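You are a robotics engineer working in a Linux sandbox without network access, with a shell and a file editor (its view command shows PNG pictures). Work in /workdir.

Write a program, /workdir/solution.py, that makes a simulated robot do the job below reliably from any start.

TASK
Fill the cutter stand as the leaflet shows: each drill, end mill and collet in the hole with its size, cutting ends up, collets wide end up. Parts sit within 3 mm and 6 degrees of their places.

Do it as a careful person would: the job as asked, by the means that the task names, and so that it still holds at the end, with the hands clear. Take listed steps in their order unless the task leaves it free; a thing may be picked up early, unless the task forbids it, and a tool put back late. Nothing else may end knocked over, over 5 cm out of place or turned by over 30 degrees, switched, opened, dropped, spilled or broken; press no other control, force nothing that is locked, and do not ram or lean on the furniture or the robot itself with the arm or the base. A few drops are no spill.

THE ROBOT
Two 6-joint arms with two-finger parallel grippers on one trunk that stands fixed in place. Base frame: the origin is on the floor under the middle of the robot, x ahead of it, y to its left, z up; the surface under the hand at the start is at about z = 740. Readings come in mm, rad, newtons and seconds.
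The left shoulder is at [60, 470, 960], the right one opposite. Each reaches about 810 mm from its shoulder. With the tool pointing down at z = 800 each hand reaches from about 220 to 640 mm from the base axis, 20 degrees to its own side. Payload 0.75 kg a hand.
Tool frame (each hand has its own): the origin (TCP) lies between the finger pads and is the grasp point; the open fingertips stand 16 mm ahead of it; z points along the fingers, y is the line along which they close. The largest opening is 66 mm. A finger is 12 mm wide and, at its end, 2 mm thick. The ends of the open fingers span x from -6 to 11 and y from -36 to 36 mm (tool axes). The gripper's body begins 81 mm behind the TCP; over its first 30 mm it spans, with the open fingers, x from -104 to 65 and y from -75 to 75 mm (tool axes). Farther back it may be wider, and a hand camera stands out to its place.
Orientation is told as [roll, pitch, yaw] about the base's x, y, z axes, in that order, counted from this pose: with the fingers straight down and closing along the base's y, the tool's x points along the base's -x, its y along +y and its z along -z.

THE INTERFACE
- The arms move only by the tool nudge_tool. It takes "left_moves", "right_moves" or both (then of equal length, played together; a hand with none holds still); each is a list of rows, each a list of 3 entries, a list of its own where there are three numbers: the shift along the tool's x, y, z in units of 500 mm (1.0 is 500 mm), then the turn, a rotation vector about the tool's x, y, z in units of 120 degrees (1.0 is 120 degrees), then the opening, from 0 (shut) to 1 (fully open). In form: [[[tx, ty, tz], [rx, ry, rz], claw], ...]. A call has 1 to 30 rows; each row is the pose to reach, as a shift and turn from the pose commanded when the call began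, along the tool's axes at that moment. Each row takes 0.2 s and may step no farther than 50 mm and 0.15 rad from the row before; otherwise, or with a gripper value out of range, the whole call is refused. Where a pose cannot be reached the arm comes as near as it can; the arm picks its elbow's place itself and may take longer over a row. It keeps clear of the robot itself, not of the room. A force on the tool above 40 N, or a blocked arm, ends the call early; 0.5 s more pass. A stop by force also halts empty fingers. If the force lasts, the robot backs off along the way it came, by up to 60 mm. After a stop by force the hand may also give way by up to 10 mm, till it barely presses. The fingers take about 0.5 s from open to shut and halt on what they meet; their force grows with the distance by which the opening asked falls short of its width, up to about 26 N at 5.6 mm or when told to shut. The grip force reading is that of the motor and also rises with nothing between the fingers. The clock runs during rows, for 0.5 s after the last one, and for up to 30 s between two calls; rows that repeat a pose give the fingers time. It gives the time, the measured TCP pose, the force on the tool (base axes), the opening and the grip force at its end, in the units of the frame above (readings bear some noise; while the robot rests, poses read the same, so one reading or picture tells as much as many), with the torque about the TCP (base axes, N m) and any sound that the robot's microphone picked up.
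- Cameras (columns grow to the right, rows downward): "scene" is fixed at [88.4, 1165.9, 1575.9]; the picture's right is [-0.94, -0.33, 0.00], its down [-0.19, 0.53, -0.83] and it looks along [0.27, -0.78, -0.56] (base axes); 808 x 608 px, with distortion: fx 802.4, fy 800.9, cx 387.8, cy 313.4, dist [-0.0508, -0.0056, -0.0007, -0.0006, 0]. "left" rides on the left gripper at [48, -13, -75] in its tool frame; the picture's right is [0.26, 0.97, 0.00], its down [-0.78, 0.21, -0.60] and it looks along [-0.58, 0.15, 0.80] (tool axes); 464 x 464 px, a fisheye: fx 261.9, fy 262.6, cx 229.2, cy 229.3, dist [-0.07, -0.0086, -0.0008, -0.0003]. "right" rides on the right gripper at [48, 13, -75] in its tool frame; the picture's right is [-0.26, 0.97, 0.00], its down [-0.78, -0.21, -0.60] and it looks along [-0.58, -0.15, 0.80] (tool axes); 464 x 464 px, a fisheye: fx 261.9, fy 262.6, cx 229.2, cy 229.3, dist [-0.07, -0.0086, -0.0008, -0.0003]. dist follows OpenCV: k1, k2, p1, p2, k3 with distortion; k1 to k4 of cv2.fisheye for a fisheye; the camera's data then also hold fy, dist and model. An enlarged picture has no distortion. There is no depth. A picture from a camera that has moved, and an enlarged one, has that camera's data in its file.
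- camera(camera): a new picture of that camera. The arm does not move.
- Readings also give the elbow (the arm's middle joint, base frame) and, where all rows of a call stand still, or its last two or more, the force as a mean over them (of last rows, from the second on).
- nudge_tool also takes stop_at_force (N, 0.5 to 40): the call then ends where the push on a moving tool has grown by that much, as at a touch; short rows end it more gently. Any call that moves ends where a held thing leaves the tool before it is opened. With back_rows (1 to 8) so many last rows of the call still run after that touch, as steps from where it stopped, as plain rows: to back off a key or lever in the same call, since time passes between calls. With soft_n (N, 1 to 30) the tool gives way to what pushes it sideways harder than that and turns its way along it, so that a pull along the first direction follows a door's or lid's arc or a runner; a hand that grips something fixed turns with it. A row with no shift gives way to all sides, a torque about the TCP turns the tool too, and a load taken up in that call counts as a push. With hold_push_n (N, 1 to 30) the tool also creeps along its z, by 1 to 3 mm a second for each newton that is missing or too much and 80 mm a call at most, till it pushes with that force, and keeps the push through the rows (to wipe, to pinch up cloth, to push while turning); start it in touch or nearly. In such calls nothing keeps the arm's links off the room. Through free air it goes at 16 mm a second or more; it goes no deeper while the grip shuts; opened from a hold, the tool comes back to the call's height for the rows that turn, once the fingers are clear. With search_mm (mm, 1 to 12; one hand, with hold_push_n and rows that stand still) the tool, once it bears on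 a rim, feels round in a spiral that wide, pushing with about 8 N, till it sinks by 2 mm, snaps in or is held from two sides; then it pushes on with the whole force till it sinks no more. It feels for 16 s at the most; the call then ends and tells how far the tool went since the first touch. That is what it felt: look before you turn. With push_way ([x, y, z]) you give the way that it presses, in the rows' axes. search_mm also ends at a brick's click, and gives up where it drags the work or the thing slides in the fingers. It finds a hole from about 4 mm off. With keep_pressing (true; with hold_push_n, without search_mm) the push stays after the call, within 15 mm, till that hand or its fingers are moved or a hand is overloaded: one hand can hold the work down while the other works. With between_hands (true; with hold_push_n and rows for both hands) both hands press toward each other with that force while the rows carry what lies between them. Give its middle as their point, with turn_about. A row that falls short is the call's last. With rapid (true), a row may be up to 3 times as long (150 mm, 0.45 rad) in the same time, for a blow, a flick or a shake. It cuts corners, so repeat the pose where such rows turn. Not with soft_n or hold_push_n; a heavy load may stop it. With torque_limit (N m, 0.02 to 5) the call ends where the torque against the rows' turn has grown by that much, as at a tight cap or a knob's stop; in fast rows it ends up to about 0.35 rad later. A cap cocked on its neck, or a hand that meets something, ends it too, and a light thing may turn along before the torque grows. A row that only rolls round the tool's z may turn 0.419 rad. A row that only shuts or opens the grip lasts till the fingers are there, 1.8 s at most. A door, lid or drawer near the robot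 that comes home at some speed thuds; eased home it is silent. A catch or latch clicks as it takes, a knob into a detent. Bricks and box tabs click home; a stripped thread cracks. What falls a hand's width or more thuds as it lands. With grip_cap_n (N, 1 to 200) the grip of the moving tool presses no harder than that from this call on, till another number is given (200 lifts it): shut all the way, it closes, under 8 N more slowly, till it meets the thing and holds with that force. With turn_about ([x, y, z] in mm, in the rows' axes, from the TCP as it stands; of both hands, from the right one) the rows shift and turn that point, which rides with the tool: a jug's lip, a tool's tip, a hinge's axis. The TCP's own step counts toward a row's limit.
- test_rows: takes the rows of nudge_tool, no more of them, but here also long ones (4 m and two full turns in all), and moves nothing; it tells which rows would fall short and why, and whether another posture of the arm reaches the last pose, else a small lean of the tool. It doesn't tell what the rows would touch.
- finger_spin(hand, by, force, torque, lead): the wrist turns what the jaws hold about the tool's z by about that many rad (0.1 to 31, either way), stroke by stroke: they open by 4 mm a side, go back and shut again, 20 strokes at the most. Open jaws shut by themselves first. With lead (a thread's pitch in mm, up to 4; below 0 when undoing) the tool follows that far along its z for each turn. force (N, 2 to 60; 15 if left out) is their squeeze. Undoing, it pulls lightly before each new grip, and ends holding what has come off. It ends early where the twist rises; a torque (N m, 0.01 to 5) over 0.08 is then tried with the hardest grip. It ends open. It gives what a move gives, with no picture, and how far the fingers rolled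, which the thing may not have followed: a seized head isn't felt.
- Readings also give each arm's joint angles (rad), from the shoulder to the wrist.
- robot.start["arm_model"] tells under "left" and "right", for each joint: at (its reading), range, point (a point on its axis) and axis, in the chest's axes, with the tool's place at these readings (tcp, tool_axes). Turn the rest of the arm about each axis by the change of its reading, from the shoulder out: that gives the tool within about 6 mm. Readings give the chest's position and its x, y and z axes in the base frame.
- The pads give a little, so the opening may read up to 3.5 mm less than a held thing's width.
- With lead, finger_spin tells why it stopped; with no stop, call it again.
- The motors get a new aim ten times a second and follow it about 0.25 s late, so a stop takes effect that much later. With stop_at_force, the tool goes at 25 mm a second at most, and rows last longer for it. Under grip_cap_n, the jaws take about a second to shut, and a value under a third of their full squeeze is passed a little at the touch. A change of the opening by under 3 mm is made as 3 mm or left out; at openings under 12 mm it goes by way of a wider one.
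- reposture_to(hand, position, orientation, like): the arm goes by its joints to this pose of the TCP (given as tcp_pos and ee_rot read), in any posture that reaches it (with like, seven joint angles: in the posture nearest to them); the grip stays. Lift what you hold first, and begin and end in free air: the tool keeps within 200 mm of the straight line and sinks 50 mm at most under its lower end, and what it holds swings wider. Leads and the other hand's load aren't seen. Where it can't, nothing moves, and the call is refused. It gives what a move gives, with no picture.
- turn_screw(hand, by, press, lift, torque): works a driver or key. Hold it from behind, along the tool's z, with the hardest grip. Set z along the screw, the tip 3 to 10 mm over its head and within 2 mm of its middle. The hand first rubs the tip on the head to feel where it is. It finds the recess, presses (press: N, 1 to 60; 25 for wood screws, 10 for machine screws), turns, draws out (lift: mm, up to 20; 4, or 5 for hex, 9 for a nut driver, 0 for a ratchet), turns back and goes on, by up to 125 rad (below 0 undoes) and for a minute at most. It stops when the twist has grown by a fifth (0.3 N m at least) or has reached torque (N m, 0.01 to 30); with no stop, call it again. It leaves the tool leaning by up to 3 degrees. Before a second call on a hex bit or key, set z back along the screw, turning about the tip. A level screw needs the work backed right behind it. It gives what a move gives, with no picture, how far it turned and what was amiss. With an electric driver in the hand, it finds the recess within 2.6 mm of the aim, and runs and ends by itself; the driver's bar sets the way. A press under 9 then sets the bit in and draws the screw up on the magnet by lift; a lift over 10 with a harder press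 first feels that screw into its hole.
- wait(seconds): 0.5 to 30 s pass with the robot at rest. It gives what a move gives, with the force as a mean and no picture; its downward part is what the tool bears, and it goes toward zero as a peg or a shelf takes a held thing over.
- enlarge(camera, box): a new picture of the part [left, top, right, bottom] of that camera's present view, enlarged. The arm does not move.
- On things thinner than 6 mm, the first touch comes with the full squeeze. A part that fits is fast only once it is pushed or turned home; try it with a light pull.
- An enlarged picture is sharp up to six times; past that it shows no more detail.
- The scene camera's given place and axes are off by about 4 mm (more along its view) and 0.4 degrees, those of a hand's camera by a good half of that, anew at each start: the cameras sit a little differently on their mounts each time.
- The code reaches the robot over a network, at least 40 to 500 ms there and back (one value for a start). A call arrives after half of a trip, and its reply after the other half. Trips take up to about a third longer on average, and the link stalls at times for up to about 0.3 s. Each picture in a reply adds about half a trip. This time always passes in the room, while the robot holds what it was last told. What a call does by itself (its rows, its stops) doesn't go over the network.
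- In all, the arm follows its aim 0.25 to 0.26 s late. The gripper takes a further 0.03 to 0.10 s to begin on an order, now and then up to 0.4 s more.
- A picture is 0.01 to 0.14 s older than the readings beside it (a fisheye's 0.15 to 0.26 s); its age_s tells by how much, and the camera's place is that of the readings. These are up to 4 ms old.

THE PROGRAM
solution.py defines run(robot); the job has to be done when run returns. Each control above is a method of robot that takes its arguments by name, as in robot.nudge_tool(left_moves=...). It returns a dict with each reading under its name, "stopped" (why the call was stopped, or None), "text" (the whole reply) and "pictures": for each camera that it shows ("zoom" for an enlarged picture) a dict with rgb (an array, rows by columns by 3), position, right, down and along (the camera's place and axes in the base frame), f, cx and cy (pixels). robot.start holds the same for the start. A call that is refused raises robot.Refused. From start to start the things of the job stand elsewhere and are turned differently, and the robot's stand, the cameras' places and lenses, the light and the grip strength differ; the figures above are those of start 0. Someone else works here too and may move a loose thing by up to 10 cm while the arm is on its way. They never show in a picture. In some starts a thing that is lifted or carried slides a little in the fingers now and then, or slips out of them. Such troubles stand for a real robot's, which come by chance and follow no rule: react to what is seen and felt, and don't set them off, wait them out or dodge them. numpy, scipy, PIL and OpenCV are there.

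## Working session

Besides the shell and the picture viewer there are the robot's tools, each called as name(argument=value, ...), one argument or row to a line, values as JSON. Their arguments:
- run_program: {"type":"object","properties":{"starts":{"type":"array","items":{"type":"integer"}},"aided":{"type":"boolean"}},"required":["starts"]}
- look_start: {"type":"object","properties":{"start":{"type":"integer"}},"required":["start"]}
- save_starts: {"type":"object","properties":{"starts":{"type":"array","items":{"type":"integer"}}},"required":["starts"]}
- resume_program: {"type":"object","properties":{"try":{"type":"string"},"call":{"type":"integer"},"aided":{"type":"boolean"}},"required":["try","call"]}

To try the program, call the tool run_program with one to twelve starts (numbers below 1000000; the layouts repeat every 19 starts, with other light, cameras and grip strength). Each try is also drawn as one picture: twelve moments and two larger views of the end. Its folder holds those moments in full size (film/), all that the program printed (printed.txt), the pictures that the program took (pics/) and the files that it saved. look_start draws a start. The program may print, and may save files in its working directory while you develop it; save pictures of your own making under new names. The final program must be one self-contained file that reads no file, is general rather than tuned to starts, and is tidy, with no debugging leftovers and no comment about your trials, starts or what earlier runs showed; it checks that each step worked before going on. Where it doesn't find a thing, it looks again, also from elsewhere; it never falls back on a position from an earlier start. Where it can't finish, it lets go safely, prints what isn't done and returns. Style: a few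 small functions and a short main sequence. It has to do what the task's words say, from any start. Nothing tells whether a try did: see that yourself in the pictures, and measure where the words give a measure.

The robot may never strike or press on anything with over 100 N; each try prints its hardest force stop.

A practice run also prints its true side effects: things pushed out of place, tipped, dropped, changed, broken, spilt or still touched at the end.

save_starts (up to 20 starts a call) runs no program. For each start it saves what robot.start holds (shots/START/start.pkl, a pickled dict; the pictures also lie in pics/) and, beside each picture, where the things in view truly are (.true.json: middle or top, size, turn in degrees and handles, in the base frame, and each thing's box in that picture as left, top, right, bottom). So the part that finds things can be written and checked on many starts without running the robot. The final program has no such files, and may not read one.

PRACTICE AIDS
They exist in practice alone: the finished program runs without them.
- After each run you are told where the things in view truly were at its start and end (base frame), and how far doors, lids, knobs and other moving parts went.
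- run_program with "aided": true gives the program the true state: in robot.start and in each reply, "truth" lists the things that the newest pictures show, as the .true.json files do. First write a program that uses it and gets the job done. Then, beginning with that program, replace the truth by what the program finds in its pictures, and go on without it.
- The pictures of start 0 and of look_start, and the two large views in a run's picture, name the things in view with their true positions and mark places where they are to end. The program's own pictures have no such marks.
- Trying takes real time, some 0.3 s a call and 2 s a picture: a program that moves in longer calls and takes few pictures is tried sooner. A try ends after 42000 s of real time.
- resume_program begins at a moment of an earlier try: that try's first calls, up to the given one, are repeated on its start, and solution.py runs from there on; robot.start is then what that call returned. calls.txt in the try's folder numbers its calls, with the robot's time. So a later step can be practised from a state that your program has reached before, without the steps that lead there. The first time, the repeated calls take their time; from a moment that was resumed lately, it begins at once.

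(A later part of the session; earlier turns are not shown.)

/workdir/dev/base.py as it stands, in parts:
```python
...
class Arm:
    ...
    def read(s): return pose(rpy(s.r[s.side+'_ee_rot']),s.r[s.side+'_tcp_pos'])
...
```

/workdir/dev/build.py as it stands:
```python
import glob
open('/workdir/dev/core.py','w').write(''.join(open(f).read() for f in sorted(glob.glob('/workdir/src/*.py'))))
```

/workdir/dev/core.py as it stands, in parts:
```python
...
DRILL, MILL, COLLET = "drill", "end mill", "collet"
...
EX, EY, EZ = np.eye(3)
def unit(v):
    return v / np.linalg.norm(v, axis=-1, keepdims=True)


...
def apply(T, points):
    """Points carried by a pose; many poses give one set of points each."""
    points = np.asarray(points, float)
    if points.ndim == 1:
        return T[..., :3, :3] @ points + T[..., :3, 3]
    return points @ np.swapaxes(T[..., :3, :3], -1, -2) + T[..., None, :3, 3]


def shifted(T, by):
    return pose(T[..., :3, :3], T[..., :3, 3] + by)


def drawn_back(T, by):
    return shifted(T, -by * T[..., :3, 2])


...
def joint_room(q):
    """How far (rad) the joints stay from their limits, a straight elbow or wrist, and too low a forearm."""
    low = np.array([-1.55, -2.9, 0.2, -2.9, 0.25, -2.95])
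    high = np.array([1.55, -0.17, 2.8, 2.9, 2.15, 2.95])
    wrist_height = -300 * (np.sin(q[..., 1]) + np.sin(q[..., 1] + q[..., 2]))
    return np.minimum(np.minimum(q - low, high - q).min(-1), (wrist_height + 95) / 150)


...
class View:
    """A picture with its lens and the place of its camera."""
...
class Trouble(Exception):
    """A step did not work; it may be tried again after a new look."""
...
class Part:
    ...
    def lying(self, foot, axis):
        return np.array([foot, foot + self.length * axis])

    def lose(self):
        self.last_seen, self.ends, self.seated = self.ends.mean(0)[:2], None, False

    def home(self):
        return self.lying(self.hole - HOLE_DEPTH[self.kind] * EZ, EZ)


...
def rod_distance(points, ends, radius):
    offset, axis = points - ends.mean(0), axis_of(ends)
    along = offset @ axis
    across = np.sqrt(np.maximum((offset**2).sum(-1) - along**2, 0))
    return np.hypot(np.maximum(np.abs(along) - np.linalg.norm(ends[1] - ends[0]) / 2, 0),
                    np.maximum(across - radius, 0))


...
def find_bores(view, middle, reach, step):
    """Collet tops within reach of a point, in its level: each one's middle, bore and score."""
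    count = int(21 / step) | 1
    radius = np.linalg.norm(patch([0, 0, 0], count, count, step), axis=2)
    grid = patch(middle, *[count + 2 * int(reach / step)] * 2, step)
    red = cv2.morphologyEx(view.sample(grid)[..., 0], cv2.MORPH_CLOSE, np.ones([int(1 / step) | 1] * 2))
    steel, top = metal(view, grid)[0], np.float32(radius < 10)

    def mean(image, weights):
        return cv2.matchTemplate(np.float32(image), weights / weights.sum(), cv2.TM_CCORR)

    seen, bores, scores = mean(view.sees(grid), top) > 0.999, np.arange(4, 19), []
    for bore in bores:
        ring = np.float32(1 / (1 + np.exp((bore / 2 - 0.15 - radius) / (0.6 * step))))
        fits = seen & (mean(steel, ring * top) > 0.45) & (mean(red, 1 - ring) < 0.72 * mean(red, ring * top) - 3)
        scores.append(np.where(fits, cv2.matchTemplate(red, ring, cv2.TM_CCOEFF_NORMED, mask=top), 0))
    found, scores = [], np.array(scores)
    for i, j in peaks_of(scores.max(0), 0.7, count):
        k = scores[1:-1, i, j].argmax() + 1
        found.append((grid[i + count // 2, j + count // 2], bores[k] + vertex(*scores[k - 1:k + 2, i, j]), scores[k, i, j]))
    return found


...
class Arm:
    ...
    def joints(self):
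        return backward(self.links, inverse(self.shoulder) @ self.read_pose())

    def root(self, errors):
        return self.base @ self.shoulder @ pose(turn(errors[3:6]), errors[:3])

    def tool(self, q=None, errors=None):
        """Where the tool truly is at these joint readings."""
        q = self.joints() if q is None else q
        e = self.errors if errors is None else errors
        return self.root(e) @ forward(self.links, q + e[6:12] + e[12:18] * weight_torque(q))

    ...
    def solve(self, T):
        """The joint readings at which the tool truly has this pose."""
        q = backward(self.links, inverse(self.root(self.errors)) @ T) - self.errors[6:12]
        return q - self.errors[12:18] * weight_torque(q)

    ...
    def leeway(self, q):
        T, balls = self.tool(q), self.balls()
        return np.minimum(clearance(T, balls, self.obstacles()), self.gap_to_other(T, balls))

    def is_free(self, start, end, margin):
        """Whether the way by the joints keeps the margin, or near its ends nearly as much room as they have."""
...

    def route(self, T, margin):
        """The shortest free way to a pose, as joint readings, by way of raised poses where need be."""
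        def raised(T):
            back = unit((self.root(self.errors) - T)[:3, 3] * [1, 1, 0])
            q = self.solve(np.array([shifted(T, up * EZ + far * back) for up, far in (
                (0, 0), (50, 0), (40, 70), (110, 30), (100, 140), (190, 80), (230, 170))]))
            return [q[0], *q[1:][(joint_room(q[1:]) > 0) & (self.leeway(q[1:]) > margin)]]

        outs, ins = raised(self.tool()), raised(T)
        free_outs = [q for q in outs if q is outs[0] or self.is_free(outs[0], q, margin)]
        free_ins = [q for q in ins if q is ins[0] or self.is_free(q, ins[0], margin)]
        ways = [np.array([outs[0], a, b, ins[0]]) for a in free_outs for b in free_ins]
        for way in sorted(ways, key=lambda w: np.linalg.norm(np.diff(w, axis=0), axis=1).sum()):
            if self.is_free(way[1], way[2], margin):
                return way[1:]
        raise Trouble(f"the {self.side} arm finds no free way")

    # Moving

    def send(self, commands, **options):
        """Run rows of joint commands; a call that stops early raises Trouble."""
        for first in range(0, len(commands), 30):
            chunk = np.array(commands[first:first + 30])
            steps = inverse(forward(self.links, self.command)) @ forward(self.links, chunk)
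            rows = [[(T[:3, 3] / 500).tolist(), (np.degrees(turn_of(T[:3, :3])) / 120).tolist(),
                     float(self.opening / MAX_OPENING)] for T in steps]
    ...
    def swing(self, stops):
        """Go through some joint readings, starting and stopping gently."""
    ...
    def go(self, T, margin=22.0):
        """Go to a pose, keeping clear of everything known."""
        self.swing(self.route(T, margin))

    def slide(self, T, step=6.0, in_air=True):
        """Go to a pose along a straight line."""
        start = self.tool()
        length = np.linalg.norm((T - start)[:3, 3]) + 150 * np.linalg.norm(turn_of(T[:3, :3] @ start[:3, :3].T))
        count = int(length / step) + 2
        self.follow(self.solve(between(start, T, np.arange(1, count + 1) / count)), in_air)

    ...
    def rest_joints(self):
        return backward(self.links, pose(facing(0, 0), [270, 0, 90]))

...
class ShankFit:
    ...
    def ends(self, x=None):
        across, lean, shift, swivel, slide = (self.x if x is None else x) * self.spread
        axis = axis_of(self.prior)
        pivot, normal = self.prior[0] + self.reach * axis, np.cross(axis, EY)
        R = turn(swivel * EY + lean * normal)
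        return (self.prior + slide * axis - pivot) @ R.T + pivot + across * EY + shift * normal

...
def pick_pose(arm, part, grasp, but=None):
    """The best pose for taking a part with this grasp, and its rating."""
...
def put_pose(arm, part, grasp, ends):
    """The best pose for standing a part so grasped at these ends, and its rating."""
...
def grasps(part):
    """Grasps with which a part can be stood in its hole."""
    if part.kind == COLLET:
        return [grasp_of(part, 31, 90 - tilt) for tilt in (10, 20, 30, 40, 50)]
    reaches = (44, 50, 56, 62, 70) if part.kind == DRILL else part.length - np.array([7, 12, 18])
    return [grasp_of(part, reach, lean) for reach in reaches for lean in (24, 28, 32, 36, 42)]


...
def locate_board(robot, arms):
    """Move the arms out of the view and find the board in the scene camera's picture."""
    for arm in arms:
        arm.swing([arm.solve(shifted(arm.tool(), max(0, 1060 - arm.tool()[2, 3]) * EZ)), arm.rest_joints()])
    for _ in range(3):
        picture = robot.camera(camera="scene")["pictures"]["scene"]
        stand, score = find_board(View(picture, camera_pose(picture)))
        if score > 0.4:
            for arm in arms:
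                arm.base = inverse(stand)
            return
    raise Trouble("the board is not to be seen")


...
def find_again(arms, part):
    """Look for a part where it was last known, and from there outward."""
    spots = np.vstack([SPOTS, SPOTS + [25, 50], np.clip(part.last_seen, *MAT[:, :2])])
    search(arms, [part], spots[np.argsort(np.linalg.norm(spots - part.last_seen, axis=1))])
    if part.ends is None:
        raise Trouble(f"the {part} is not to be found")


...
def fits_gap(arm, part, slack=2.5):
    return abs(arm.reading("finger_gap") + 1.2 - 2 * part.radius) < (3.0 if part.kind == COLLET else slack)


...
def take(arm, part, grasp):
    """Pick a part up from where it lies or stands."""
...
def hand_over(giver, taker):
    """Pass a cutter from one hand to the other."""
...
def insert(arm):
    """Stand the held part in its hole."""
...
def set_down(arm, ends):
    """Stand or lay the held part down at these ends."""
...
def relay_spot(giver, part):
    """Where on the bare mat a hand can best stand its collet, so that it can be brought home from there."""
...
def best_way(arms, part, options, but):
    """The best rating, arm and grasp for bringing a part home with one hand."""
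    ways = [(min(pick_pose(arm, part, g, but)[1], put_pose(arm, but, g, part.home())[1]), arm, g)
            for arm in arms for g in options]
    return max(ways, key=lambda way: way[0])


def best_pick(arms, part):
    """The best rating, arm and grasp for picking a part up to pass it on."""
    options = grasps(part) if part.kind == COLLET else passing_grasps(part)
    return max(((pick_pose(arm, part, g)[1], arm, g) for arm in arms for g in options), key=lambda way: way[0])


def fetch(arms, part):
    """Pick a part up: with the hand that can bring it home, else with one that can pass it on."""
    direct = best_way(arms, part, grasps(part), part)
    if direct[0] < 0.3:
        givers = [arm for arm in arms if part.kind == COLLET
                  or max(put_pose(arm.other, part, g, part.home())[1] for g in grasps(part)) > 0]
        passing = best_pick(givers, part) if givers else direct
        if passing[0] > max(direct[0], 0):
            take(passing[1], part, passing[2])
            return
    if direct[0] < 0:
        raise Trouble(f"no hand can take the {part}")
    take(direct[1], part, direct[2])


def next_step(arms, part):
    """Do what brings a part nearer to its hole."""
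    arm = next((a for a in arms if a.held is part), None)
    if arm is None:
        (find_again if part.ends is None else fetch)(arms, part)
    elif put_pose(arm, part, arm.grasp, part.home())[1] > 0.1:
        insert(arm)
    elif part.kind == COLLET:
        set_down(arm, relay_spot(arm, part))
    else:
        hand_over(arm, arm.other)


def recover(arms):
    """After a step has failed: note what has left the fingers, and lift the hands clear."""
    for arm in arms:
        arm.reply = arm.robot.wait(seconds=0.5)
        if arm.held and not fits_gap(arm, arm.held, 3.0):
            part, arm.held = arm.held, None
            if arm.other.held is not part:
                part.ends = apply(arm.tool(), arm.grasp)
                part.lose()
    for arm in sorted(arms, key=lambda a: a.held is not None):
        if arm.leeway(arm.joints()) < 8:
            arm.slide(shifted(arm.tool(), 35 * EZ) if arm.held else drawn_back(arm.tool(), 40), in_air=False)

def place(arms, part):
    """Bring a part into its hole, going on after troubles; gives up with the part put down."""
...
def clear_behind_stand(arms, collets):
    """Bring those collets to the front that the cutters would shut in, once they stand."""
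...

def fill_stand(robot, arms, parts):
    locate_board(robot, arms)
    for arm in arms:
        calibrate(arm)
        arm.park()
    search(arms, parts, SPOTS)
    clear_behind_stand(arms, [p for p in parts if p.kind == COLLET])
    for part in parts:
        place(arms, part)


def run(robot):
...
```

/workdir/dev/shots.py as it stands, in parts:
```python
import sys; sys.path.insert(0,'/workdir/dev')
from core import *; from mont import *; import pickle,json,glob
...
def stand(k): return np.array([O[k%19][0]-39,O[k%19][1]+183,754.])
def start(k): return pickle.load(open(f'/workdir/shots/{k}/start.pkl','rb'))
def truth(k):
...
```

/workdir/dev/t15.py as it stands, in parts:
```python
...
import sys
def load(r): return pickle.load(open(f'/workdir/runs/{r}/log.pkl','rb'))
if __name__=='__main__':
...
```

```bash
cd /workdir; cat > dev/replay.py <<'E'
"""Replays a logged run through core (as long as the calls come in the same order)."""
import sys; sys.path.insert(0,'/workdir/dev')
import core,pickle,numpy as np,glob
from core import *
from mont import *
np.set_printoptions(precision=2,suppress=True,linewidth=200)
def load(r): return pickle.load(open(glob.glob(f'/workdir/runs/{r}*/log.pkl')[0] if '_' not in r else f'/workdir/runs/{r}/log.pkl','rb'))
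class End(BaseException): pass
class Fake:
    class Refused(Exception): pass
    def __init__(s,L,upto): s.start=L['start']; s.calls=L['calls'][:upto]; s.i=0
    def __getattr__(s,name):
        def f(**kw):
            if s.i>=len(s.calls) or s.calls[s.i][0]!=name: raise End
            s.i+=1; return s.calls[s.i-1][2]
        return f
def replay(r,upto):
    L=load(r); robot=Fake(L,upto); got={}
    f=core.fill_stand
    def g(robot,arms,parts): got.update(arms=arms,P={(p.kind,p.size):p for p in parts}); f(robot,arms,parts)
    core.fill_stand=g
    try: core.run(robot)
    except End: pass
    core.fill_stand=f; print('replayed',robot.i)
    return got['arms'],got['P']
def view(n):
    v=View(n['lens'],n['place']); v.tool,v.opening,v.tint=n['tool'],n['opening'],n['tint']; return v
E
cd dev; cat > t28.py <<'E'
from replay import *
import cProfile,pstats
pr=cProfile.Profile(); pr.enable()
(L,R),P=replay('014_start4',128)
pr.disable(); pstats.Stats(pr).sort_stats('cumtime').print_stats(22)
p=R.held; e=p.lying(np.array([-120,-15,0.]),EZ); T,s=pick_pose(R,Part(p.kind,p.size,e),R.grasp,p); print(T,s,R.grasp)
for T in (R.tool(),shifted(T,25*EZ)):
    back = unit((R.root(R.errors) - T)[:3, 3] * [1, 1, 0])
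    q = R.solve(np.array([shifted(T, up * EZ + far * back) for up, far in ((0, 0), (50, 0), (40, 70), (110, 30), (100, 140), (190, 80), (230, 170))]))
    print(q,joint_room(q),R.leeway(q),[R.is_free(q[0],x,22) for x in q])
import shots
for k in range(19):
    s=pickle.load(open(f'/workdir/shots/{k}/start.pkl','rb')); print(s['left_tcp_pos'],s['right_tcp_pos'])
E
python3 t28.py
```

```text
Giving up: the right arm finds no free way
replayed 128
         7454415 function calls (7454117 primitive calls) in 13.655 seconds

   Ordered by: cumulative time
   List reduced from 492 to 22 due to restriction <22>

   ncalls  tottime  percall  cumtime  percall filename:lineno(function)
        1    0.000    0.000   13.655   13.655 /workdir/dev/replay.py:17(replay)
        1    0.000    0.000   13.640   13.640 /workdir/dev/core.py:1415(run)
        1    0.000    0.000   13.558   13.558 /workdir/dev/replay.py:20(g)
        1    0.000    0.000   13.558   13.558 /workdir/dev/core.py:1404(fill_stand)
        1    0.001    0.001    5.049    5.049 /workdir/dev/core.py:1105(search)
        6    0.002    0.000    5.047    0.841 /workdir/dev/core.py:1089(look_at)
        2    0.000    0.000    4.134    2.067 /workdir/dev/core.py:1016(calibrate)
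       24    0.001    0.000    3.320    0.138 /workdir/dev/core.py:625(learn)
        1    0.000    0.000    2.921    2.921 /workdir/dev/core.py:1389(clear_behind_stand)
     1361    0.042    0.000    2.847    0.002 /workdir/dev/core.py:409(clearance)
1079/1065    0.001    0.000    2.731    0.003 {built-in method builtins.max}
     7131    0.040    0.000    2.605    0.000 /workdir/dev/core.py:570(tool)
        1    0.000    0.000    2.576    2.576 /workdir/dev/core.py:1304(relay_spot)
       14    0.000    0.000    2.576    0.184 /workdir/dev/core.py:1306(worth)
     1825    2.571    0.001    2.571    0.001 {matchTemplate}
      307    0.012    0.000    2.539    0.008 /workdir/dev/core.py:901(rating)
       45    0.001    0.000    2.524    0.056 /workdir/dev/core.py:586(refit)
       14    0.001    0.000    2.463    0.176 /workdir/dev/core.py:1316(best_way)
       15    0.026    0.002    2.446    0.163 /workdir/dev/core.py:452(find_bores)


[[  -0.94    0.      0.34 -119.93]
 [   0.      1.      0.    -15.  ]
 [  -0.34    0.     -0.94   39.19]
 [   0.      0.      0.      1.  ]] 1.0677283873792984 [[13.57 -0.   36.77]
 [ 1.85 -0.    4.85]]
[[ 0.87 -0.24  0.3  -0.2   1.23  0.8 ]
 [ 0.87 -0.2   0.07 -0.2   1.42  0.75]
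 [ 0.88 -0.66  0.98 -0.24  0.98  0.88]
 [ 0.87 -0.51  0.47 -0.2   1.33  0.77]
 [ 0.89 -0.97  1.31 -0.24  0.97  0.89]
 [ 0.88 -0.78  0.69 -0.2   1.38  0.77]
 [ 0.9  -1.14  1.13 -0.21  1.31  0.81]] [ 0.07 -0.13  0.49  0.27  0.66  0.49  0.65] [ 13.3   37.62  20.25  90.4   93.26 170.28 224.07] [np.True_, np.True_, np.False_, np.False_, np.False_, np.False_, np.False_]
[[ 1.28 -0.48  0.8  -0.34  1.14  1.47]
 [ 1.28 -0.54  0.75 -0.33  1.25  1.43]
 [ 1.3  -0.79  1.24 -0.36  1.02  1.54]
 [ 1.29 -0.72  0.88 -0.32  1.3   1.41]
 [ 1.32 -1.08  1.51 -0.36  1.05  1.55]
 [ 1.3  -0.96  1.   -0.32  1.4   1.39]
 [ 1.33 -1.28  1.34 -0.32  1.4   1.42]] [0.27 0.27 0.25 0.26 0.23 0.25 0.22] [ 25.    66.88  50.52 125.12  95.15 184.73 226.53] [np.True_, np.True_, np.True_, np.True_, np.True_, np.True_, np.True_]
[347.1, 233.8, 1071.3] [350.1, -33.1, 1021.8]
[367.0, 200.0, 1013.5] [270.0, -104.1, 1068.7]
[391.3, 371.3, 1069.7] [348.7, -44.2, 1018.2]
[339.3, 98.0, 976.0] [260.1, -127.0, 1086.4]
[352.8, 224.9, 1060.8] [323.4, -140.8, 1000.2]
[324.7, 139.4, 1038.9] [271.9, -99.2, 1082.6]
[330.7, 255.9, 1053.6] [287.0, -17.2, 1036.4]
[319.7, 151.9, 1023.4] [378.2, -175.6, 976.9]
[331.4, 122.4, 1049.3] [368.6, -195.7, 1031.0]
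[383.7, 164.6, 976.5] [358.1, -214.5, 1018.7]
[331.0, 124.2, 1029.0] [382.5, -164.8, 976.5]
[261.2, 126.2, 1084.6] [329.4, -127.1, 1050.7]
[340.9, 242.1, 1100.3] [349.7, -40.7, 1021.9]
[346.3, 234.5, 1062.2] [339.4, -94.8, 996.5]
[347.6, 233.6, 1079.5] [334.6, -110.4, 1030.5]
[306.5, 176.8, 1080.3] [327.0, -133.4, 1001.1]
[308.2, 173.6, 1063.5] [326.9, -134.0, 1031.7]
[337.7, 105.8, 1038.5] [312.4, -166.0, 1094.0]
[375.9, 182.8, 1000.2] [320.6, -149.3, 1047.1]
```

```bash
cd /workdir; cat > dev/ed.py <<'E'
def sub(f,a,b,n=1):
    import glob
    f=glob.glob(f'/workdir/src/{f}*.py')[0]
    s=open(f).read(); assert a in s,(f,a); open(f,'w').write(s.replace(a,b) if n==0 else s.replace(a,b,n))
def tail(f,marker,new):
    import glob
    f=glob.glob(f'/workdir/src/{f}*.py')[0]
    s=open(f).read(); open(f,'w').write(s[:s.index(marker)]+new)
def span(f,a,b,new):
    import glob
    f=glob.glob(f'/workdir/src/{f}*.py')[0]
    s=open(f).read(); i=s.index(a); j=s.index(b,i); open(f,'w').write(s[:i]+new+s[j:])
E
cd dev; python3 - <<'E'
from ed import *
sub('55','''        arm.swing([arm.solve(shifted(arm.tool(), max(0, 1060 - arm.tool()[2, 3]) * EZ)), arm.rest_joints()])''','''        arm.swing([arm.rest_joints()])''')
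sub('36','bore / 2 - 0.15 - radius','bore / 2 + 0.1 - radius')
span('40','    def route(','    # Moving','''    def route(self, T, margin):
        """The shortest free way to a pose, as joint readings, by way of raised poses where need be; or None."""
        def raised(T):
            back = unit((self.root(self.errors) - T)[:3, 3] * [1, 1, 0])
            q = self.solve(np.array([shifted(T, up * EZ + far * back) for up, far in (
                (0, 0), (50, 0), (50, 20), (40, 70), (110, 30), (100, 140), (190, 80), (230, 170))]))
            return [q[0], *q[1:][(joint_room(q[1:]) > 0) & (self.leeway(q[1:]) > margin)]]

        outs, ins = raised(self.tool()), raised(T)
        free_outs = [q for q in outs if q is outs[0] or self.is_free(outs[0], q, margin)]
        free_ins = [q for q in ins if q is ins[0] or self.is_free(q, ins[0], margin)]
        ways = [np.array([outs[0], a, b, ins[0]]) for a in free_outs for b in free_ins]
        ways.sort(key=lambda way: np.linalg.norm(np.diff(way, axis=0), axis=1).sum())
        return next((list(way[1:]) for way in ways if self.is_free(way[1], way[2], margin)), None)

''')
sub('40','''        self.swing(self.route(T, margin))
''','''        way = self.route(T, margin) or self.route(T, margin / 2)
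        if way is None:
            raise Trouble(f"the {self.side} arm finds no free way")
        self.swing(way)
''')
tail('60','def fetch(','''def fetch(arms, part):
    """Pick a part up: with the hand that can bring it home, else with one that can pass it on."""
    way = best_way(arms, part, grasps(part), part)
    givers = [arm for arm in arms if part.kind == COLLET
              or max(put_pose(arm.other, part, g, part.home())[1] for g in grasps(part)) > 0]
    if way[0] < 0.3 and givers:
        way = max(way, best_pick(givers, part), key=lambda way: way[0])
    score, arm, grasp = way
    if score > 0:
        take(arm, part, grasp)
        return
    near = [p for p in arm.parts if p.kind == COLLET and p is not part and p.ends is not None and not p.seated
            and rod_distance(p.ends[1], part.ends, part.radius) < 60]
    if not near:
        raise Trouble(f"no hand can take the {part}")
    persist(step_aside, arms, min(near, key=lambda p: rod_distance(p.ends[1], part.ends, part.radius)))


def holder(arms, part):
    return next((arm for arm in arms if arm.held is part), None)


def step_home(arms, part):
    """Do what brings a part nearer to its hole; tells whether it is there."""
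    arm = holder(arms, part)
    if arm is None:
        (find_again if part.ends is None else fetch)(arms, part)
    elif put_pose(arm, part, arm.grasp, part.home())[1] > 0.1:
        insert(arm)
    elif part.kind == COLLET:
        set_down(arm, relay_spot(arm, part))
    else:
        hand_over(arm, arm.other)
    return part.seated


def step_aside(arms, part):
    """Do what brings a collet out of the way; tells whether it is there."""
    arm = holder(arms, part)
    if arm:
        set_down(arm, relay_spot(arm, part))
    elif part.ends is None:
        find_again(arms, part)
    else:
        _, taker, grasp = best_pick(arms, part)
        take(taker, part, grasp)
    return arm is not None


def recover(arms):
    """After a step has failed: note what has left the fingers, and lift the hands clear."""
    for arm in arms:
        arm.reply = arm.robot.wait(seconds=0.5)
        if arm.held and not fits_gap(arm, arm.held, 3.0):
            part, arm.held = arm.held, None
            if arm.other.held is not part:
                part.ends = apply(arm.tool(), arm.grasp)
                part.lose()
    for arm in sorted(arms, key=lambda a: a.held is not None):
        if arm.leeway(arm.joints()) < 8:
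            arm.slide(shifted(arm.tool(), 35 * EZ) if arm.held else drawn_back(arm.tool(), 40), in_air=False)


def persist(step, arms, part):
    """Repeat a step till it tells that it is done; after too many troubles, put the part back and give up."""
    troubles = 0
    for _ in range(20):
        try:
            if troubles > 5 or step(arms, part):
                break
        except Trouble as trouble:
            print(f"Trouble: {trouble}")
            troubles += 1
            with contextlib.suppress(Trouble):
                recover(arms)
    if holder(arms, part):
        set_down(holder(arms, part), part.taken_from)
''')
sub('70','''    clear_behind_stand(arms, [p for p in parts if p.kind == COLLET])
    for part in parts:
        place(arms, part)
''','''    for part in filter(behind_stand, parts):
        persist(step_aside, arms, part)
    for part in parts:
        persist(step_home, arms, part)
''')
sub('70','''def fill_stand(''','''def behind_stand(part):
    """Whether a part is a collet that the cutters would shut in, once they stand."""
    return part.kind == COLLET and part.ends is not None and part.ends[0, 0] > 0 and abs(part.ends[0, 1]) < 175


def fill_stand(''')
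E
python3 build.py
```

```text
(no output)
```

run_program(
  starts=[0,4,7,14],
  aided=true,
)

```text
start 0: the program ran to its end; ended at 1771 s after 793 calls; force stops 0; side effects: none; picture: runs/015_start0/film.png
truly, at the start (base frame, mm): six millimetre collet middle [366.0, -21.0, 771.0], turned -143.0 degrees; eight millimetre collet middle [634.0, -175.0, 771.0], turned -105.0 degrees; ten millimetre collet middle [380.0, -80.0, 771.0], turned -90.0 degrees; twelve millimetre collet middle [388.0, -257.0, 771.0], turned -177.0 degrees; fourteen millimetre collet middle [487.0, -93.0, 771.0], turned 131.0 degrees; sixteen millimetre collet middle [380.0, -145.0, 771.0], turned -90.0 degrees; six millimetre end mill middle [548.0, -93.0, 770.0], turned -90.0 degrees; eight millimetre end mill middle [548.0, -253.0, 772.0], turned -90.0 degrees; ten millimetre end mill middle [548.0, -173.0, 773.0], turned -90.0 degrees; twelve millimetre end mill middle [548.0, -53.0, 774.0], turned -90.0 degrees; fourteen millimetre end mill middle [548.0, -213.0, 776.0], turned -90.0 degrees; sixteen millimetre end mill middle [548.0, -133.0, 777.0], turned -90.0 degrees; six millimetre jobber drill middle [464.0, 483.0, 770.0], turned -90.0 degrees; seven millimetre jobber drill middle [469.0, 343.0, 771.0], turned -90.0 degrees; eight millimetre jobber drill middle [472.0, 413.0, 772.0], turned -90.0 degrees; nine millimetre jobber drill middle [474.0, 518.0, 772.0], turned -90.0 degrees
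truly, at the end (base frame, mm): six millimetre collet middle [468.0, 235.0, 779.0], turned -124.0 degrees; eight millimetre collet middle [467.0, 193.0, 779.0], turned -90.0 degrees; ten millimetre collet middle [467.0, 151.0, 779.0], turned -50.0 degrees; twelve millimetre collet middle [467.0, 109.0, 779.0], turned -141.0 degrees; fourteen millimetre collet middle [467.0, 67.0, 779.0], turned 140.0 degrees; sixteen millimetre collet middle [467.0, 25.0, 779.0], turned -70.0 degrees; six millimetre end mill middle [517.0, 235.0, 798.0], turned -173.0 degrees; eight millimetre end mill middle [517.0, 193.0, 801.0], turned -5.0 degrees; ten millimetre end mill middle [517.0, 151.0, 806.0], turned 85.0 degrees; twelve millimetre end mill middle [517.0, 109.0, 811.0], turned -60.0 degrees; fourteen millimetre end mill middle [517.0, 67.0, 813.0], turned 119.0 degrees; sixteen millimetre end mill middle [517.0, 25.0, 816.0], turned -18.0 degrees; six millimetre jobber drill middle [567.0, 241.0, 820.0], turned -90.0 degrees; seven millimetre jobber drill middle [567.0, 204.0, 828.0], turned -90.0 degrees; eight millimetre jobber drill middle [567.0, 167.0, 832.0], turned -89.0 degrees; nine millimetre jobber drill middle [567.0, 130.0, 836.0], turned -91.0 degrees
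Trouble: the 9 mm drill does not go into its hole
Trouble: the fingers shut to 15.1 mm on the 6 mm end mill
All parts stand in their holes.

start 4: the program ran to its end; ended at 1825 s after 899 calls; force stops 0; side effects: none; picture: runs/015_start4/film.png
truly, at the start (base frame, mm): six millimetre collet middle [316.0, -305.0, 771.0], turned 84.0 degrees; eight millimetre collet middle [269.0, -305.0, 771.0], turned -154.0 degrees; ten millimetre collet middle [516.0, 1.0, 771.0], turned -129.0 degrees; twelve millimetre collet middle [373.0, -290.0, 771.0], turned 144.0 degrees; fourteen millimetre collet middle [277.0, -56.0, 771.0], turned 151.0 degrees; sixteen millimetre collet middle [280.0, -195.0, 771.0], turned -90.0 degrees; six millimetre end mill middle [448.0, -143.0, 770.0], turned -90.0 degrees; eight millimetre end mill middle [448.0, -303.0, 772.0], turned -90.0 degrees; ten millimetre end mill middle [448.0, -223.0, 773.0], turned -90.0 degrees; twelve millimetre end mill middle [448.0, -103.0, 774.0], turned -90.0 degrees; fourteen millimetre end mill middle [448.0, -263.0, 776.0], turned -90.0 degrees; sixteen millimetre end mill middle [448.0, -183.0, 777.0], turned -90.0 degrees; six millimetre jobber drill middle [364.0, 433.0, 770.0], turned -90.0 degrees; seven millimetre jobber drill middle [369.0, 293.0, 771.0], turned -90.0 degrees; eight millimetre jobber drill middle [372.0, 363.0, 772.0], turned -90.0 degrees; nine millimetre jobber drill middle [374.0, 468.0, 772.0], turned -90.0 degrees
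truly, at the end (base frame, mm): six millimetre collet middle [367.0, 185.0, 779.0], turned 165.0 degrees; eight millimetre collet middle [367.0, 142.0, 779.0], turned -34.0 degrees; ten millimetre collet middle [368.0, 101.0, 779.0], turned -99.0 degrees; twelve millimetre collet middle [367.0, 58.0, 779.0], turned 174.0 degrees; fourteen millimetre collet middle [367.0, 16.0, 779.0], turned -89.0 degrees; sixteen millimetre collet middle [280.0, -195.0, 771.0], turned -90.0 degrees; six millimetre end mill middle [422.0, 186.0, 802.0], turned 59.0 degrees; eight millimetre end mill middle [417.0, 143.0, 801.0], turned -9.0 degrees; ten millimetre end mill middle [417.0, 101.0, 806.0], turned 167.0 degrees; twelve millimetre end mill middle [417.0, 59.0, 811.0], turned 146.0 degrees; fourteen millimetre end mill middle [417.0, 17.0, 813.0], turned -91.0 degrees; sixteen millimetre end mill middle [417.0, -25.0, 816.0], turned -84.0 degrees; six millimetre jobber drill middle [467.0, 191.0, 820.0], turned -92.0 degrees; seven millimetre jobber drill middle [467.0, 154.0, 828.0], turned -95.0 degrees; eight millimetre jobber drill middle [467.0, 117.0, 832.0], turned -96.0 degrees; nine millimetre jobber drill middle [467.0, 80.0, 836.0], turned -89.0 degrees
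Trouble: the 8 mm drill does not go into its hole
Trouble: the 8 mm drill does not go into its hole
Trouble: the 8 mm drill does not go into its hole
Trouble: the right arm stopped: out of reach
Trouble: the right arm stopped: out of reach
Trouble: the right arm stopped: out of reach
Trouble: the right arm stopped: out of reach
Trouble: the right arm stopped: out of reach
Trouble: the right arm stopped: out of reach
Not in the stand: 16 mm collet

start 7: the program ran to its end; ended at 1677 s after 755 calls; force stops 0; side effects: none; picture: runs/015_start7/film.png
truly, at the start (base frame, mm): six millimetre collet middle [420.0, -353.0, 771.0], turned -171.0 degrees; eight millimetre collet middle [445.0, -245.0, 771.0], turned -90.0 degrees; ten millimetre collet middle [474.0, -192.0, 771.0], turned -127.0 degrees; twelve millimetre collet middle [445.0, -310.0, 771.0], turned -90.0 degrees; fourteen millimetre collet middle [384.0, -89.0, 771.0], turned -21.0 degrees; sixteen millimetre collet middle [371.0, -356.0, 771.0], turned -165.0 degrees; six millimetre end mill middle [548.0, -193.0, 770.0], turned -90.0 degrees; ten millimetre end mill middle [548.0, -273.0, 773.0], turned -90.0 degrees; twelve millimetre end mill middle [548.0, -153.0, 774.0], turned -90.0 degrees; fourteen millimetre end mill middle [548.0, -313.0, 776.0], turned -90.0 degrees; sixteen millimetre end mill middle [548.0, -233.0, 777.0], turned -90.0 degrees; six millimetre jobber drill middle [464.0, 383.0, 770.0], turned -90.0 degrees; seven millimetre jobber drill middle [469.0, 243.0, 771.0], turned -90.0 degrees; eight millimetre jobber drill middle [472.0, 313.0, 772.0], turned -90.0 degrees; nine millimetre jobber drill middle [474.0, 418.0, 772.0], turned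 -90.0 degrees; ten millimetre jobber drill middle [476.0, 208.0, 773.0], turned -90.0 degrees
truly, at the end (base frame, mm): six millimetre collet middle [468.0, 134.0, 779.0], turned -128.0 degrees; eight millimetre collet middle [468.0, 92.0, 779.0], turned -70.0 degrees; ten millimetre collet middle [468.0, 50.0, 779.0], turned -119.0 degrees; twelve millimetre collet middle [468.0, 8.0, 779.0], turned -50.0 degrees; fourteen millimetre collet middle [468.0, -34.0, 779.0], turned -11.0 degrees; sixteen millimetre collet middle [468.0, -76.0, 779.0], turned -125.0 degrees; six millimetre end mill middle [518.0, 134.0, 798.0], turned 165.0 degrees; eight millimetre end mill middle [518.0, 92.0, 801.0], turned -4.0 degrees; ten millimetre end mill middle [518.0, 50.0, 806.0], turned 126.0 degrees; twelve millimetre end mill middle [518.0, 8.0, 811.0], turned 94.0 degrees; fourteen millimetre end mill middle [518.0, -34.0, 813.0], turned -15.0 degrees; sixteen millimetre end mill middle [518.0, -76.0, 816.0], turned 65.0 degrees; six millimetre jobber drill middle [567.0, 140.0, 820.0], turned -88.0 degrees; seven millimetre jobber drill middle [568.0, 103.0, 828.0], turned -101.0 degrees; eight millimetre jobber drill middle [568.0, 66.0, 832.0], turned -105.0 degrees; nine millimetre jobber drill middle [568.0, 29.0, 836.0], turned -100.0 degrees
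Trouble: the 12 mm drill does not go into its hole
Trouble: the 14 mm collet is not where it was
All parts stand in their holes.

start 14: the program ran to its end; ended at 1813 s after 778 calls; force stops 0; side effects: none; picture: runs/015_start14/film.png
truly, at the start (base frame, mm): six millimetre collet middle [430.0, -210.0, 771.0], turned -90.0 degrees; eight millimetre collet middle [495.0, -145.0, 771.0], turned -90.0 degrees; ten millimetre collet middle [437.0, 6.0, 771.0], turned -150.0 degrees; twelve millimetre collet middle [432.0, -258.0, 771.0], turned -54.0 degrees; fourteen millimetre collet middle [495.0, -80.0, 771.0], turned -90.0 degrees; sixteen millimetre collet middle [430.0, -145.0, 771.0], turned -90.0 degrees; six millimetre end mill middle [598.0, -93.0, 770.0], turned -90.0 degrees; eight millimetre end mill middle [598.0, -253.0, 772.0], turned -90.0 degrees; ten millimetre end mill middle [598.0, -173.0, 773.0], turned -90.0 degrees; twelve millimetre end mill middle [598.0, -53.0, 774.0], turned -90.0 degrees; fourteen millimetre end mill middle [598.0, -213.0, 776.0], turned -90.0 degrees; sixteen millimetre end mill middle [598.0, -133.0, 777.0], turned -90.0 degrees; six millimetre jobber drill middle [514.0, 483.0, 770.0], turned -90.0 degrees; seven millimetre jobber drill middle [519.0, 343.0, 771.0], turned -90.0 degrees; eight millimetre jobber drill middle [522.0, 413.0, 772.0], turned -90.0 degrees; nine millimetre jobber drill middle [524.0, 518.0, 772.0], turned -90.0 degrees
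truly, at the end (base frame, mm): six millimetre collet middle [517.0, 235.0, 779.0], turned -49.0 degrees; eight millimetre collet middle [517.0, 193.0, 779.0], turned -80.0 degrees; ten millimetre collet middle [518.0, 151.0, 779.0], turned -130.0 degrees; twelve millimetre collet middle [517.0, 109.0, 779.0], turned -25.0 degrees; fourteen millimetre collet middle [517.0, 67.0, 779.0], turned -20.0 degrees; sixteen millimetre collet middle [517.0, 25.0, 779.0], turned -78.0 degrees; six millimetre end mill middle [567.0, 235.0, 798.0], turned -3.0 degrees; eight millimetre end mill middle [567.0, 193.0, 801.0], turned -4.0 degrees; ten millimetre end mill middle [567.0, 151.0, 806.0], turned -18.0 degrees; twelve millimetre end mill middle [567.0, 109.0, 811.0], turned -35.0 degrees; fourteen millimetre end mill middle [567.0, 67.0, 813.0], turned -24.0 degrees; sixteen millimetre end mill middle [567.0, 25.0, 816.0], turned -115.0 degrees; six millimetre jobber drill middle [617.0, 241.0, 820.0], turned -94.0 degrees; seven millimetre jobber drill middle [617.0, 204.0, 828.0], turned -91.0 degrees; eight millimetre jobber drill middle [617.0, 167.0, 832.0], turned -90.0 degrees; nine millimetre jobber drill middle [617.0, 130.0, 836.0], turned -90.0 degrees
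Trouble: the fingers shut to 5.5 mm on the 8 mm drill
All parts stand in their holes.
```

```bash
cd /workdir; grep -v "cutter\|look\|  collet" runs/015_start0/out.txt | cut -c1-170 | head -170
```

```text
[38] cal left 9 [-0.8 -1.2 -2.1]
[71] cal right 9 [ 0.1 -1.   2.9]
[123] take l 9 mm drill [-98.5 389.3  18.2  26.5 389.4  18.2]
[128]   pre [0.91, 0.87] err [ 0.7 -0.4 -0.1] dtilt -0
[131]   gap l 7.9
[138]   held l [0.92, 0.9, 0.9, 0.89] foot moved [-1.1 -0.3  0.8] gap 7.9 err [-0.8 -0.8  0.2] dtilt -0
[141]   enter False 
[144]   held l [0.92, 0.87, 0.84, 0.82] foot moved [0.1 0.3 1.4] gap 7.9 err [ 0.5 -0.8  1.1] dtilt -0
[147]   enter False 
[150]   held l [0.92, 0.9, 0.83, 0.86] foot moved [-0.2 -0.2 -0.7] gap 7.9 err [ 0.1 -0.   0.7] dtilt 1
[153]   enter False 
[156]   held l [0.91, 0.86, 0.86, 0.8] foot moved [ 0.1 -0.3  0.1] gap 7.9 err [ 0.8 -0.2  0.4] dtilt 2
[159]   enter False 
[162]   held l [0.92, 0.76, 0.9, 0.79] foot moved [ 0.   0.2 -0.3] gap 7.9 err [ 1.2 -0.8  1. ] dtilt 2
[165]   enter False 
[168]   held l [0.91, 0.86, 0.9, 0.88] foot moved [ 0.2  0.1 -0.7] gap 7.9 err [0.1 0.3 0.9] dtilt 1
[171]   enter False 
[174]   held l [0.92, 0.89, 0.86, 0.83] foot moved [0.2 0.2 0.4] gap 7.9 err [-0.  -0.3  1.2] dtilt 1
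[177]   enter False 
[180]   held l [0.92, 0.83, 0.9, 0.84] foot moved [ 0.8 -0.3 -1.7] gap 7.9 err [ 0.1 -0.3  0.1] dtilt 0
[183]   enter False 
[183] PRINT Trouble: the 9 mm drill does not go into its hole
[191]   held l [0.93, 0.91, 0.91, 0.89] foot moved [ 0.1  0.2 -0.1] gap 7.9 err [-0.5 -0.5  0.3] dtilt 0
[194]   enter False 
[197]   held l [0.92, 0.88, 0.83, 0.85] foot moved [ 0.6 -0.5 -1.4] gap 7.9 err [ 0.4 -1.   0.7] dtilt 1
[199]   enter True [ 0.9  0.1 -5.9]
[204]   seated 9 mm drill True [0.89] err [0.4 0.  0. ] dtilt 0
[204] take l 8 mm drill [-96.8 283.7  17.5  20.2 284.2  17.5]
[210]   pre [0.76, 0.77] err [0.2 0.4 0.6] dtilt -0
[213]   gap l 6.8
[220]   held l [0.86, 0.7, 0.79, 0.76] foot moved [-0.1 -0.5 -0.2] gap 6.8 err [ 0.7 -0.8  0. ] dtilt 0
[223]   enter False 
[226]   held l [0.88, 0.75, 0.83, 0.73] foot moved [ 0.3 -0.  -1.2] gap 6.8 err [ 0.3 -0.4 -0.4] dtilt -1
[228]   enter True [ 1.6 -0.2 -4.7]
[233]   seated 8 mm drill True [0.7] err [0.4 0.  0. ] dtilt 0
[233] take l 7 mm drill [-94.7 213.2  16.7  14.3 213.8  16.7]
[239]   pre [0.89, 0.83] err [-0.4 -0.2  0.3] dtilt 0
[242]   gap l 5.8
[249]   held l [0.94, 0.9, 0.92, 0.88] foot moved [-0.6 -0.3  0.6] gap 5.8 err [-0.4  0.3  0.1] dtilt -0
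[252]   enter False 
[255]   held l [0.94, 0.91, 0.93, 0.87] foot moved [-0.  -0.2 -0.3] gap 5.8 err [-0.4 -0.5  0.4] dtilt 0
[257]   enter True [ 0.8 -0.1 -6.8]
[262]   seated 7 mm drill True [0.91] err [0.4 0.  0. ] dtilt 0
[262] take l 6 mm drill [-92.  354.2  16.    1.  354.3  16. ]
[267]   pre [0.79, 0.79] err [ 0.8 -0.7  0. ] dtilt 0
[270]   gap l 5.0
[276]   held l [0.91, 0.82, 0.86, 0.82] foot moved [ 0.4 -0.3 -0.1] gap 5.0 err [-0.2 -0.3 -0.5] dtilt -0
[278]   enter True [ 0.6  0.4 -5.5]
[283]   seated 6 mm drill True [0.72] err [0.4 0.  0. ] dtilt 0
[283] take l 12 mm drill [-104.6  319.1   20.3   46.4  319.4   20.3]
[289]   pre [0.76, 0.79]
[292]   gap l 11.2
[298]   held l [0.89, 0.82, 0.82, 0.82] foot moved [-0.6 -0.3  1.4] gap 11.2
[300]   enter True [ 1.4  0.5 -7.1]
[305]   seated 12 mm drill True [0.76]
[305] take l 11 mm drill [-102.2  248.3   19.6   39.8  249.1   19.6]
[310]   pre [0.91, 0.89]
[313]   gap l 10.1
[319]   held l [0.92, 0.91, 0.88, 0.87] foot moved [-0.1 -0.1  1.3] gap 10.1
[322]   enter False 
[325]   held l [0.92, 0.86, 0.85, 0.8] foot moved [ 0.4 -0.5 -1.7] gap 10.1
[327]   enter True [ 0.6  0.2 -6.6]
[332]   seated 11 mm drill True [0.91]
[332] take l 10 mm drill [-100.4  177.6   18.9   32.6  179.    18.9]
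[337]   pre [0.76, 0.84] err [ 0.7 -0.4  0.1] dtilt 0
[340]   gap l 9.0
[346]   held l [0.82, 0.81, 0.78, 0.8] foot moved [-0.7 -0.1  0.3] gap 9.0 err [-0.4 -0.2  0.5] dtilt 0
[349]   enter False 
[352]   held l [0.84, 0.87, 0.71, 0.66] foot moved [ 0.4  0.2 -1.1] gap 9.0 err [-0.7  0.8 -0.2] dtilt -1
[354]   enter True [ 1.1 -0.4 -8. ]
[359]   seated 10 mm drill True [0.75] err [0.4 0.  0. ] dtilt 0
[359] take r 16 mm end mill [  -7.4 -261.9   23.1   84.6 -262.9   23.1]
[365]   pre [0.61, 0.76] err [-1.5 -0.4  0.1] dtilt 0
[368]   gap r 15.1
[369]   hand over
[373]   held r [0.79, 0.8, 0.79, 0.51] foot moved [-0.5 -0.2 -5.6] gap 15.1 err [ 0.1 -1.7 -1.8] dtilt -4
[380]   gap l 15.5
[390]   held l [0.71, 0.85, 0.68, 0.76] foot moved [-0.4 -1.1  1.4] gap 15.5 err [-0.  -0.5 -0.5] dtilt 1
[392]   enter True [ 0.1 -0.1 -8. ]
[397]   seated 16 mm end mill True [] err [0.4 0.  0.5] dtilt 0
[397] take r 14 mm end mill [  -4.4 -343.2   21.7   82.6 -342.2   21.7]
[403]   pre [0.63, 0.73] err [-0.5 -0.8  0.5] dtilt 0
[406]   gap r 13.0
[407]   hand over
[412]   held r [0.88, 0.89, 0.91, 0.89] foot moved [ 0.3 -0.1  0.8] gap 13.0 err [0.1 0.1 0.7] dtilt 0
[418]   gap l 13.3
[429]   held l [0.75, 0.71, 0.65, 0.67] foot moved [-0.8 -0.4 -0.5] gap 13.3 err [-0.3  0.6 -0.4] dtilt 0
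[431]   enter True [-0.4  0.  -8.3]
[436]   seated 14 mm end mill True [] err [0.4 0.  0. ] dtilt 0
[436] take r 12 mm end mill [  -3.3 -181.3   20.3   79.7 -184.    20.3]
[442]   pre [0.66, 0.81] err [-3.   0.3 -0.3] dtilt 0
[445]   gap r 11.2
[446]   hand over
[450]   held r [0.71, 0.75, 0.71, 0.54] foot moved [-0.5 -0.6  0.4] gap 11.2 err [-3.6 -0.7  0.2] dtilt -0
[455]   gap l 11.2
[464]   held l [0.71, 0.79, 0.69, 0.71] foot moved [ 2.1 -2.3 -0.7] gap 11.2 err [ 0.6 -0.3 -1. ] dtilt 0
[466]   enter True [-0.   0.3 -6.4]
[471]   seated 12 mm end mill True [] err [0.4 0.  0. ] dtilt 0
[471] take r 10 mm end mill [   2.8 -302.6   18.9   74.8 -302.5   18.9]
[477]   pre [0.68, 0.79] err [-1.5 -0.4  0.3] dtilt 0
[480]   gap r 8.6
[481]   hand over
[486]   held r [0.78, 0.91, 0.84, 0.88] foot moved [ 1.7 -0.4  0.9] gap 8.6 err [ 0.3 -0.2  0.2] dtilt 1
[492]   gap l 8.6
[503]   held l [0.7, 0.76, 0.53, 0.57] foot moved [-0.6 -0.5 -1.3] gap 8.6 err [-0.2 -0.5 -0.8] dtilt 0
[506]   enter False 
[509]   held l [0.72, 0.72, 0.69, 0.63] foot moved [ 1.2 -0.1 -2.4] gap 8.6 err [-0.2 -0.7 -0.4] dtilt -0
[511]   enter True [-0.4  0.1 -7.9]
[516]   seated 10 mm end mill True [] err [0.4 0.  0.5] dtilt 0
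[516] take r 8 mm end mill [   7.3 -383.2   17.5   70.3 -382.    17.5]
[522]   pre [0.65, 0.69] err [-0.8 -2.9  0.5] dtilt -0
[525]   gap r 6.8
[526]   hand over
[531]   held r [0.81, 0.82, 0.81, 0.86] foot moved [ 0.2 -0.3  1.3] gap 6.8 err [0.6 0.4 0.1] dtilt 1
[536]   gap l 6.8
[545]   held l [0.74, 0.74, 0.7, 0.66] foot moved [-1.3 -0.5  0. ] gap 6.8 err [-0.1  0.  -1. ] dtilt -0
[548]   enter False 
[551]   held l [0.74, 0.89, 0.56, 0.6] foot moved [ 0.6 -0.1 -1.3] gap 6.8 err [-0.3 -0.6 -1. ] dtilt -1
[554]   enter False 
[557]   held l [0.73, 0.77, 0.69, 0.52] foot moved [ 0.6 -0.2 -0.9] gap 6.8 err [-0.  -0.3 -0.9] dtilt -2
[559]   enter True [ 1.   0.3 -5.9]
[564]   seated 8 mm end mill True [] err [0.4 0.  0. ] dtilt 0
[564] take r 6 mm end mill [  10.2 -222.3   16.    67.2 -223.    16. ]
[570]   pre [0.59, 0.88] err [-0.9 -1.3 -0.4] dtilt -0
[573]   gap r 5.0
[574]   hand over
[579]   held r [0.8, 0.93, 0.8, 0.92] foot moved [ 0.4 -0.7  0.5] gap 5.0 err [ 0.3 -0.3  0.3] dtilt -1
[587] PRINT Trouble: the fingers shut to 15.1 mm on the 6 mm end mill
[589]   hand over
[593]   held r [0.79, 0.83, 0.77, 0.77] foot moved [-0.1  0.2  0.7] gap 5.0 err [ 1.4 -0.7  1.4] dtilt 1
[601]   gap l 5.0
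[611]   held l [0.58, 0.82, 0.41, 0.56] foot moved [0. 0. 0.] gap 5.0 err [ 0.1 -1.4 -0.8] dtilt 0
[614]   enter False 
[617]   held l [0.7, 0.8, 0.66, 0.6] foot moved [ 3.4  0.3 -2. ] gap 5.0 err [-0.3 -0.2  0.3] dtilt 3
[620]   enter False 
[623]   held l [0.71, 0.78, 0.63, 0.62] foot moved [ 0.7 -0.9 -1.2] gap 5.0 err [ 0.5  0.2 -0. ] dtilt 4
[625]   enter True [ 1.2  0.1 -7.8]
[630]   seated 6 mm end mill True [] err [0.4 0.  0. ] dtilt 0
[630] take l 6 mm collet [-143.2 -151.3    0.  -143.2 -151.3   34. ]
[636]   pre [] err [ 1.3 -0.2  0. ] dtilt 0
[639]   gap l 24.5
[644]   held l [] foot moved [0. 0. 0.] gap 24.5 err [ 1.3 -1.4  0.7] dtilt 3
[646]   enter True [-0.4  0.4 -6.9]
[652]   seated 6 mm collet True [] err [1.4 0.  0. ] dtilt 0
[652] take r 8 mm collet [ 124.  -304.4    0.   124.  -304.4   34. ]
[659]   pre [] err [ 1.1 -1.1  0. ] dtilt 0
[662]   gap r 24.5
[663]   set down [-120. -150.    0.]
[667] take l 8 mm collet [-120. -150.    0. -120. -150.   34.]
[673]   pre [] err [0.7 0.2 0. ] dtilt 0
[676]   gap l 24.8
[681]   held l [] foot moved [0. 0. 0.] gap 24.8 err [ 0.4 -0.4  0.5] dtilt 0
[683]   enter True [-0.4 -1.3 -6.9]
[689]   seated 8 mm collet True [] err [0.4 0.  0. ] dtilt 0
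[689] take l 10 mm collet [-129.3 -210.4    0.  -129.3 -210.4   34. ]
[695]   pre [] err [ 0.3 -0.6  0. ] dtilt 0
[698]   gap l 24.5
[703]   held l [] foot moved [0. 0. 0.] gap 24.5 err [ 1.2 -0.3 -0.1] dtilt 1
[705]   enter True [-1.3 -0.9 -9.3]
[711]   seated 10 mm collet True [] err [0.4 0.  0. ] dtilt 0
[711] take r 12 mm collet [-120.9 -386.5    0.  -120.9 -386.5   34. ]
[718]   pre [] err [ 0.9 -1.   0. ] dtilt 0
[721]   gap r 24.5
[722]   set down [-120. -150.    0.]
[726] take l 12 mm collet [-120. -150.    0. -120. -150.   34.]
[732]   pre [] err [ 1.  -0.5  0. ] dtilt 0
[735]   gap l 24.5
[740]   held l [] foot moved [0. 0. 0.] gap 24.5 err [ 0.5 -0.3  0.6] dtilt 1
[742]   enter True [ 1.4 -1.2 -7.9]
[748]   seated 12 mm collet True [] err [0.4 0.  0. ] dtilt 0
```

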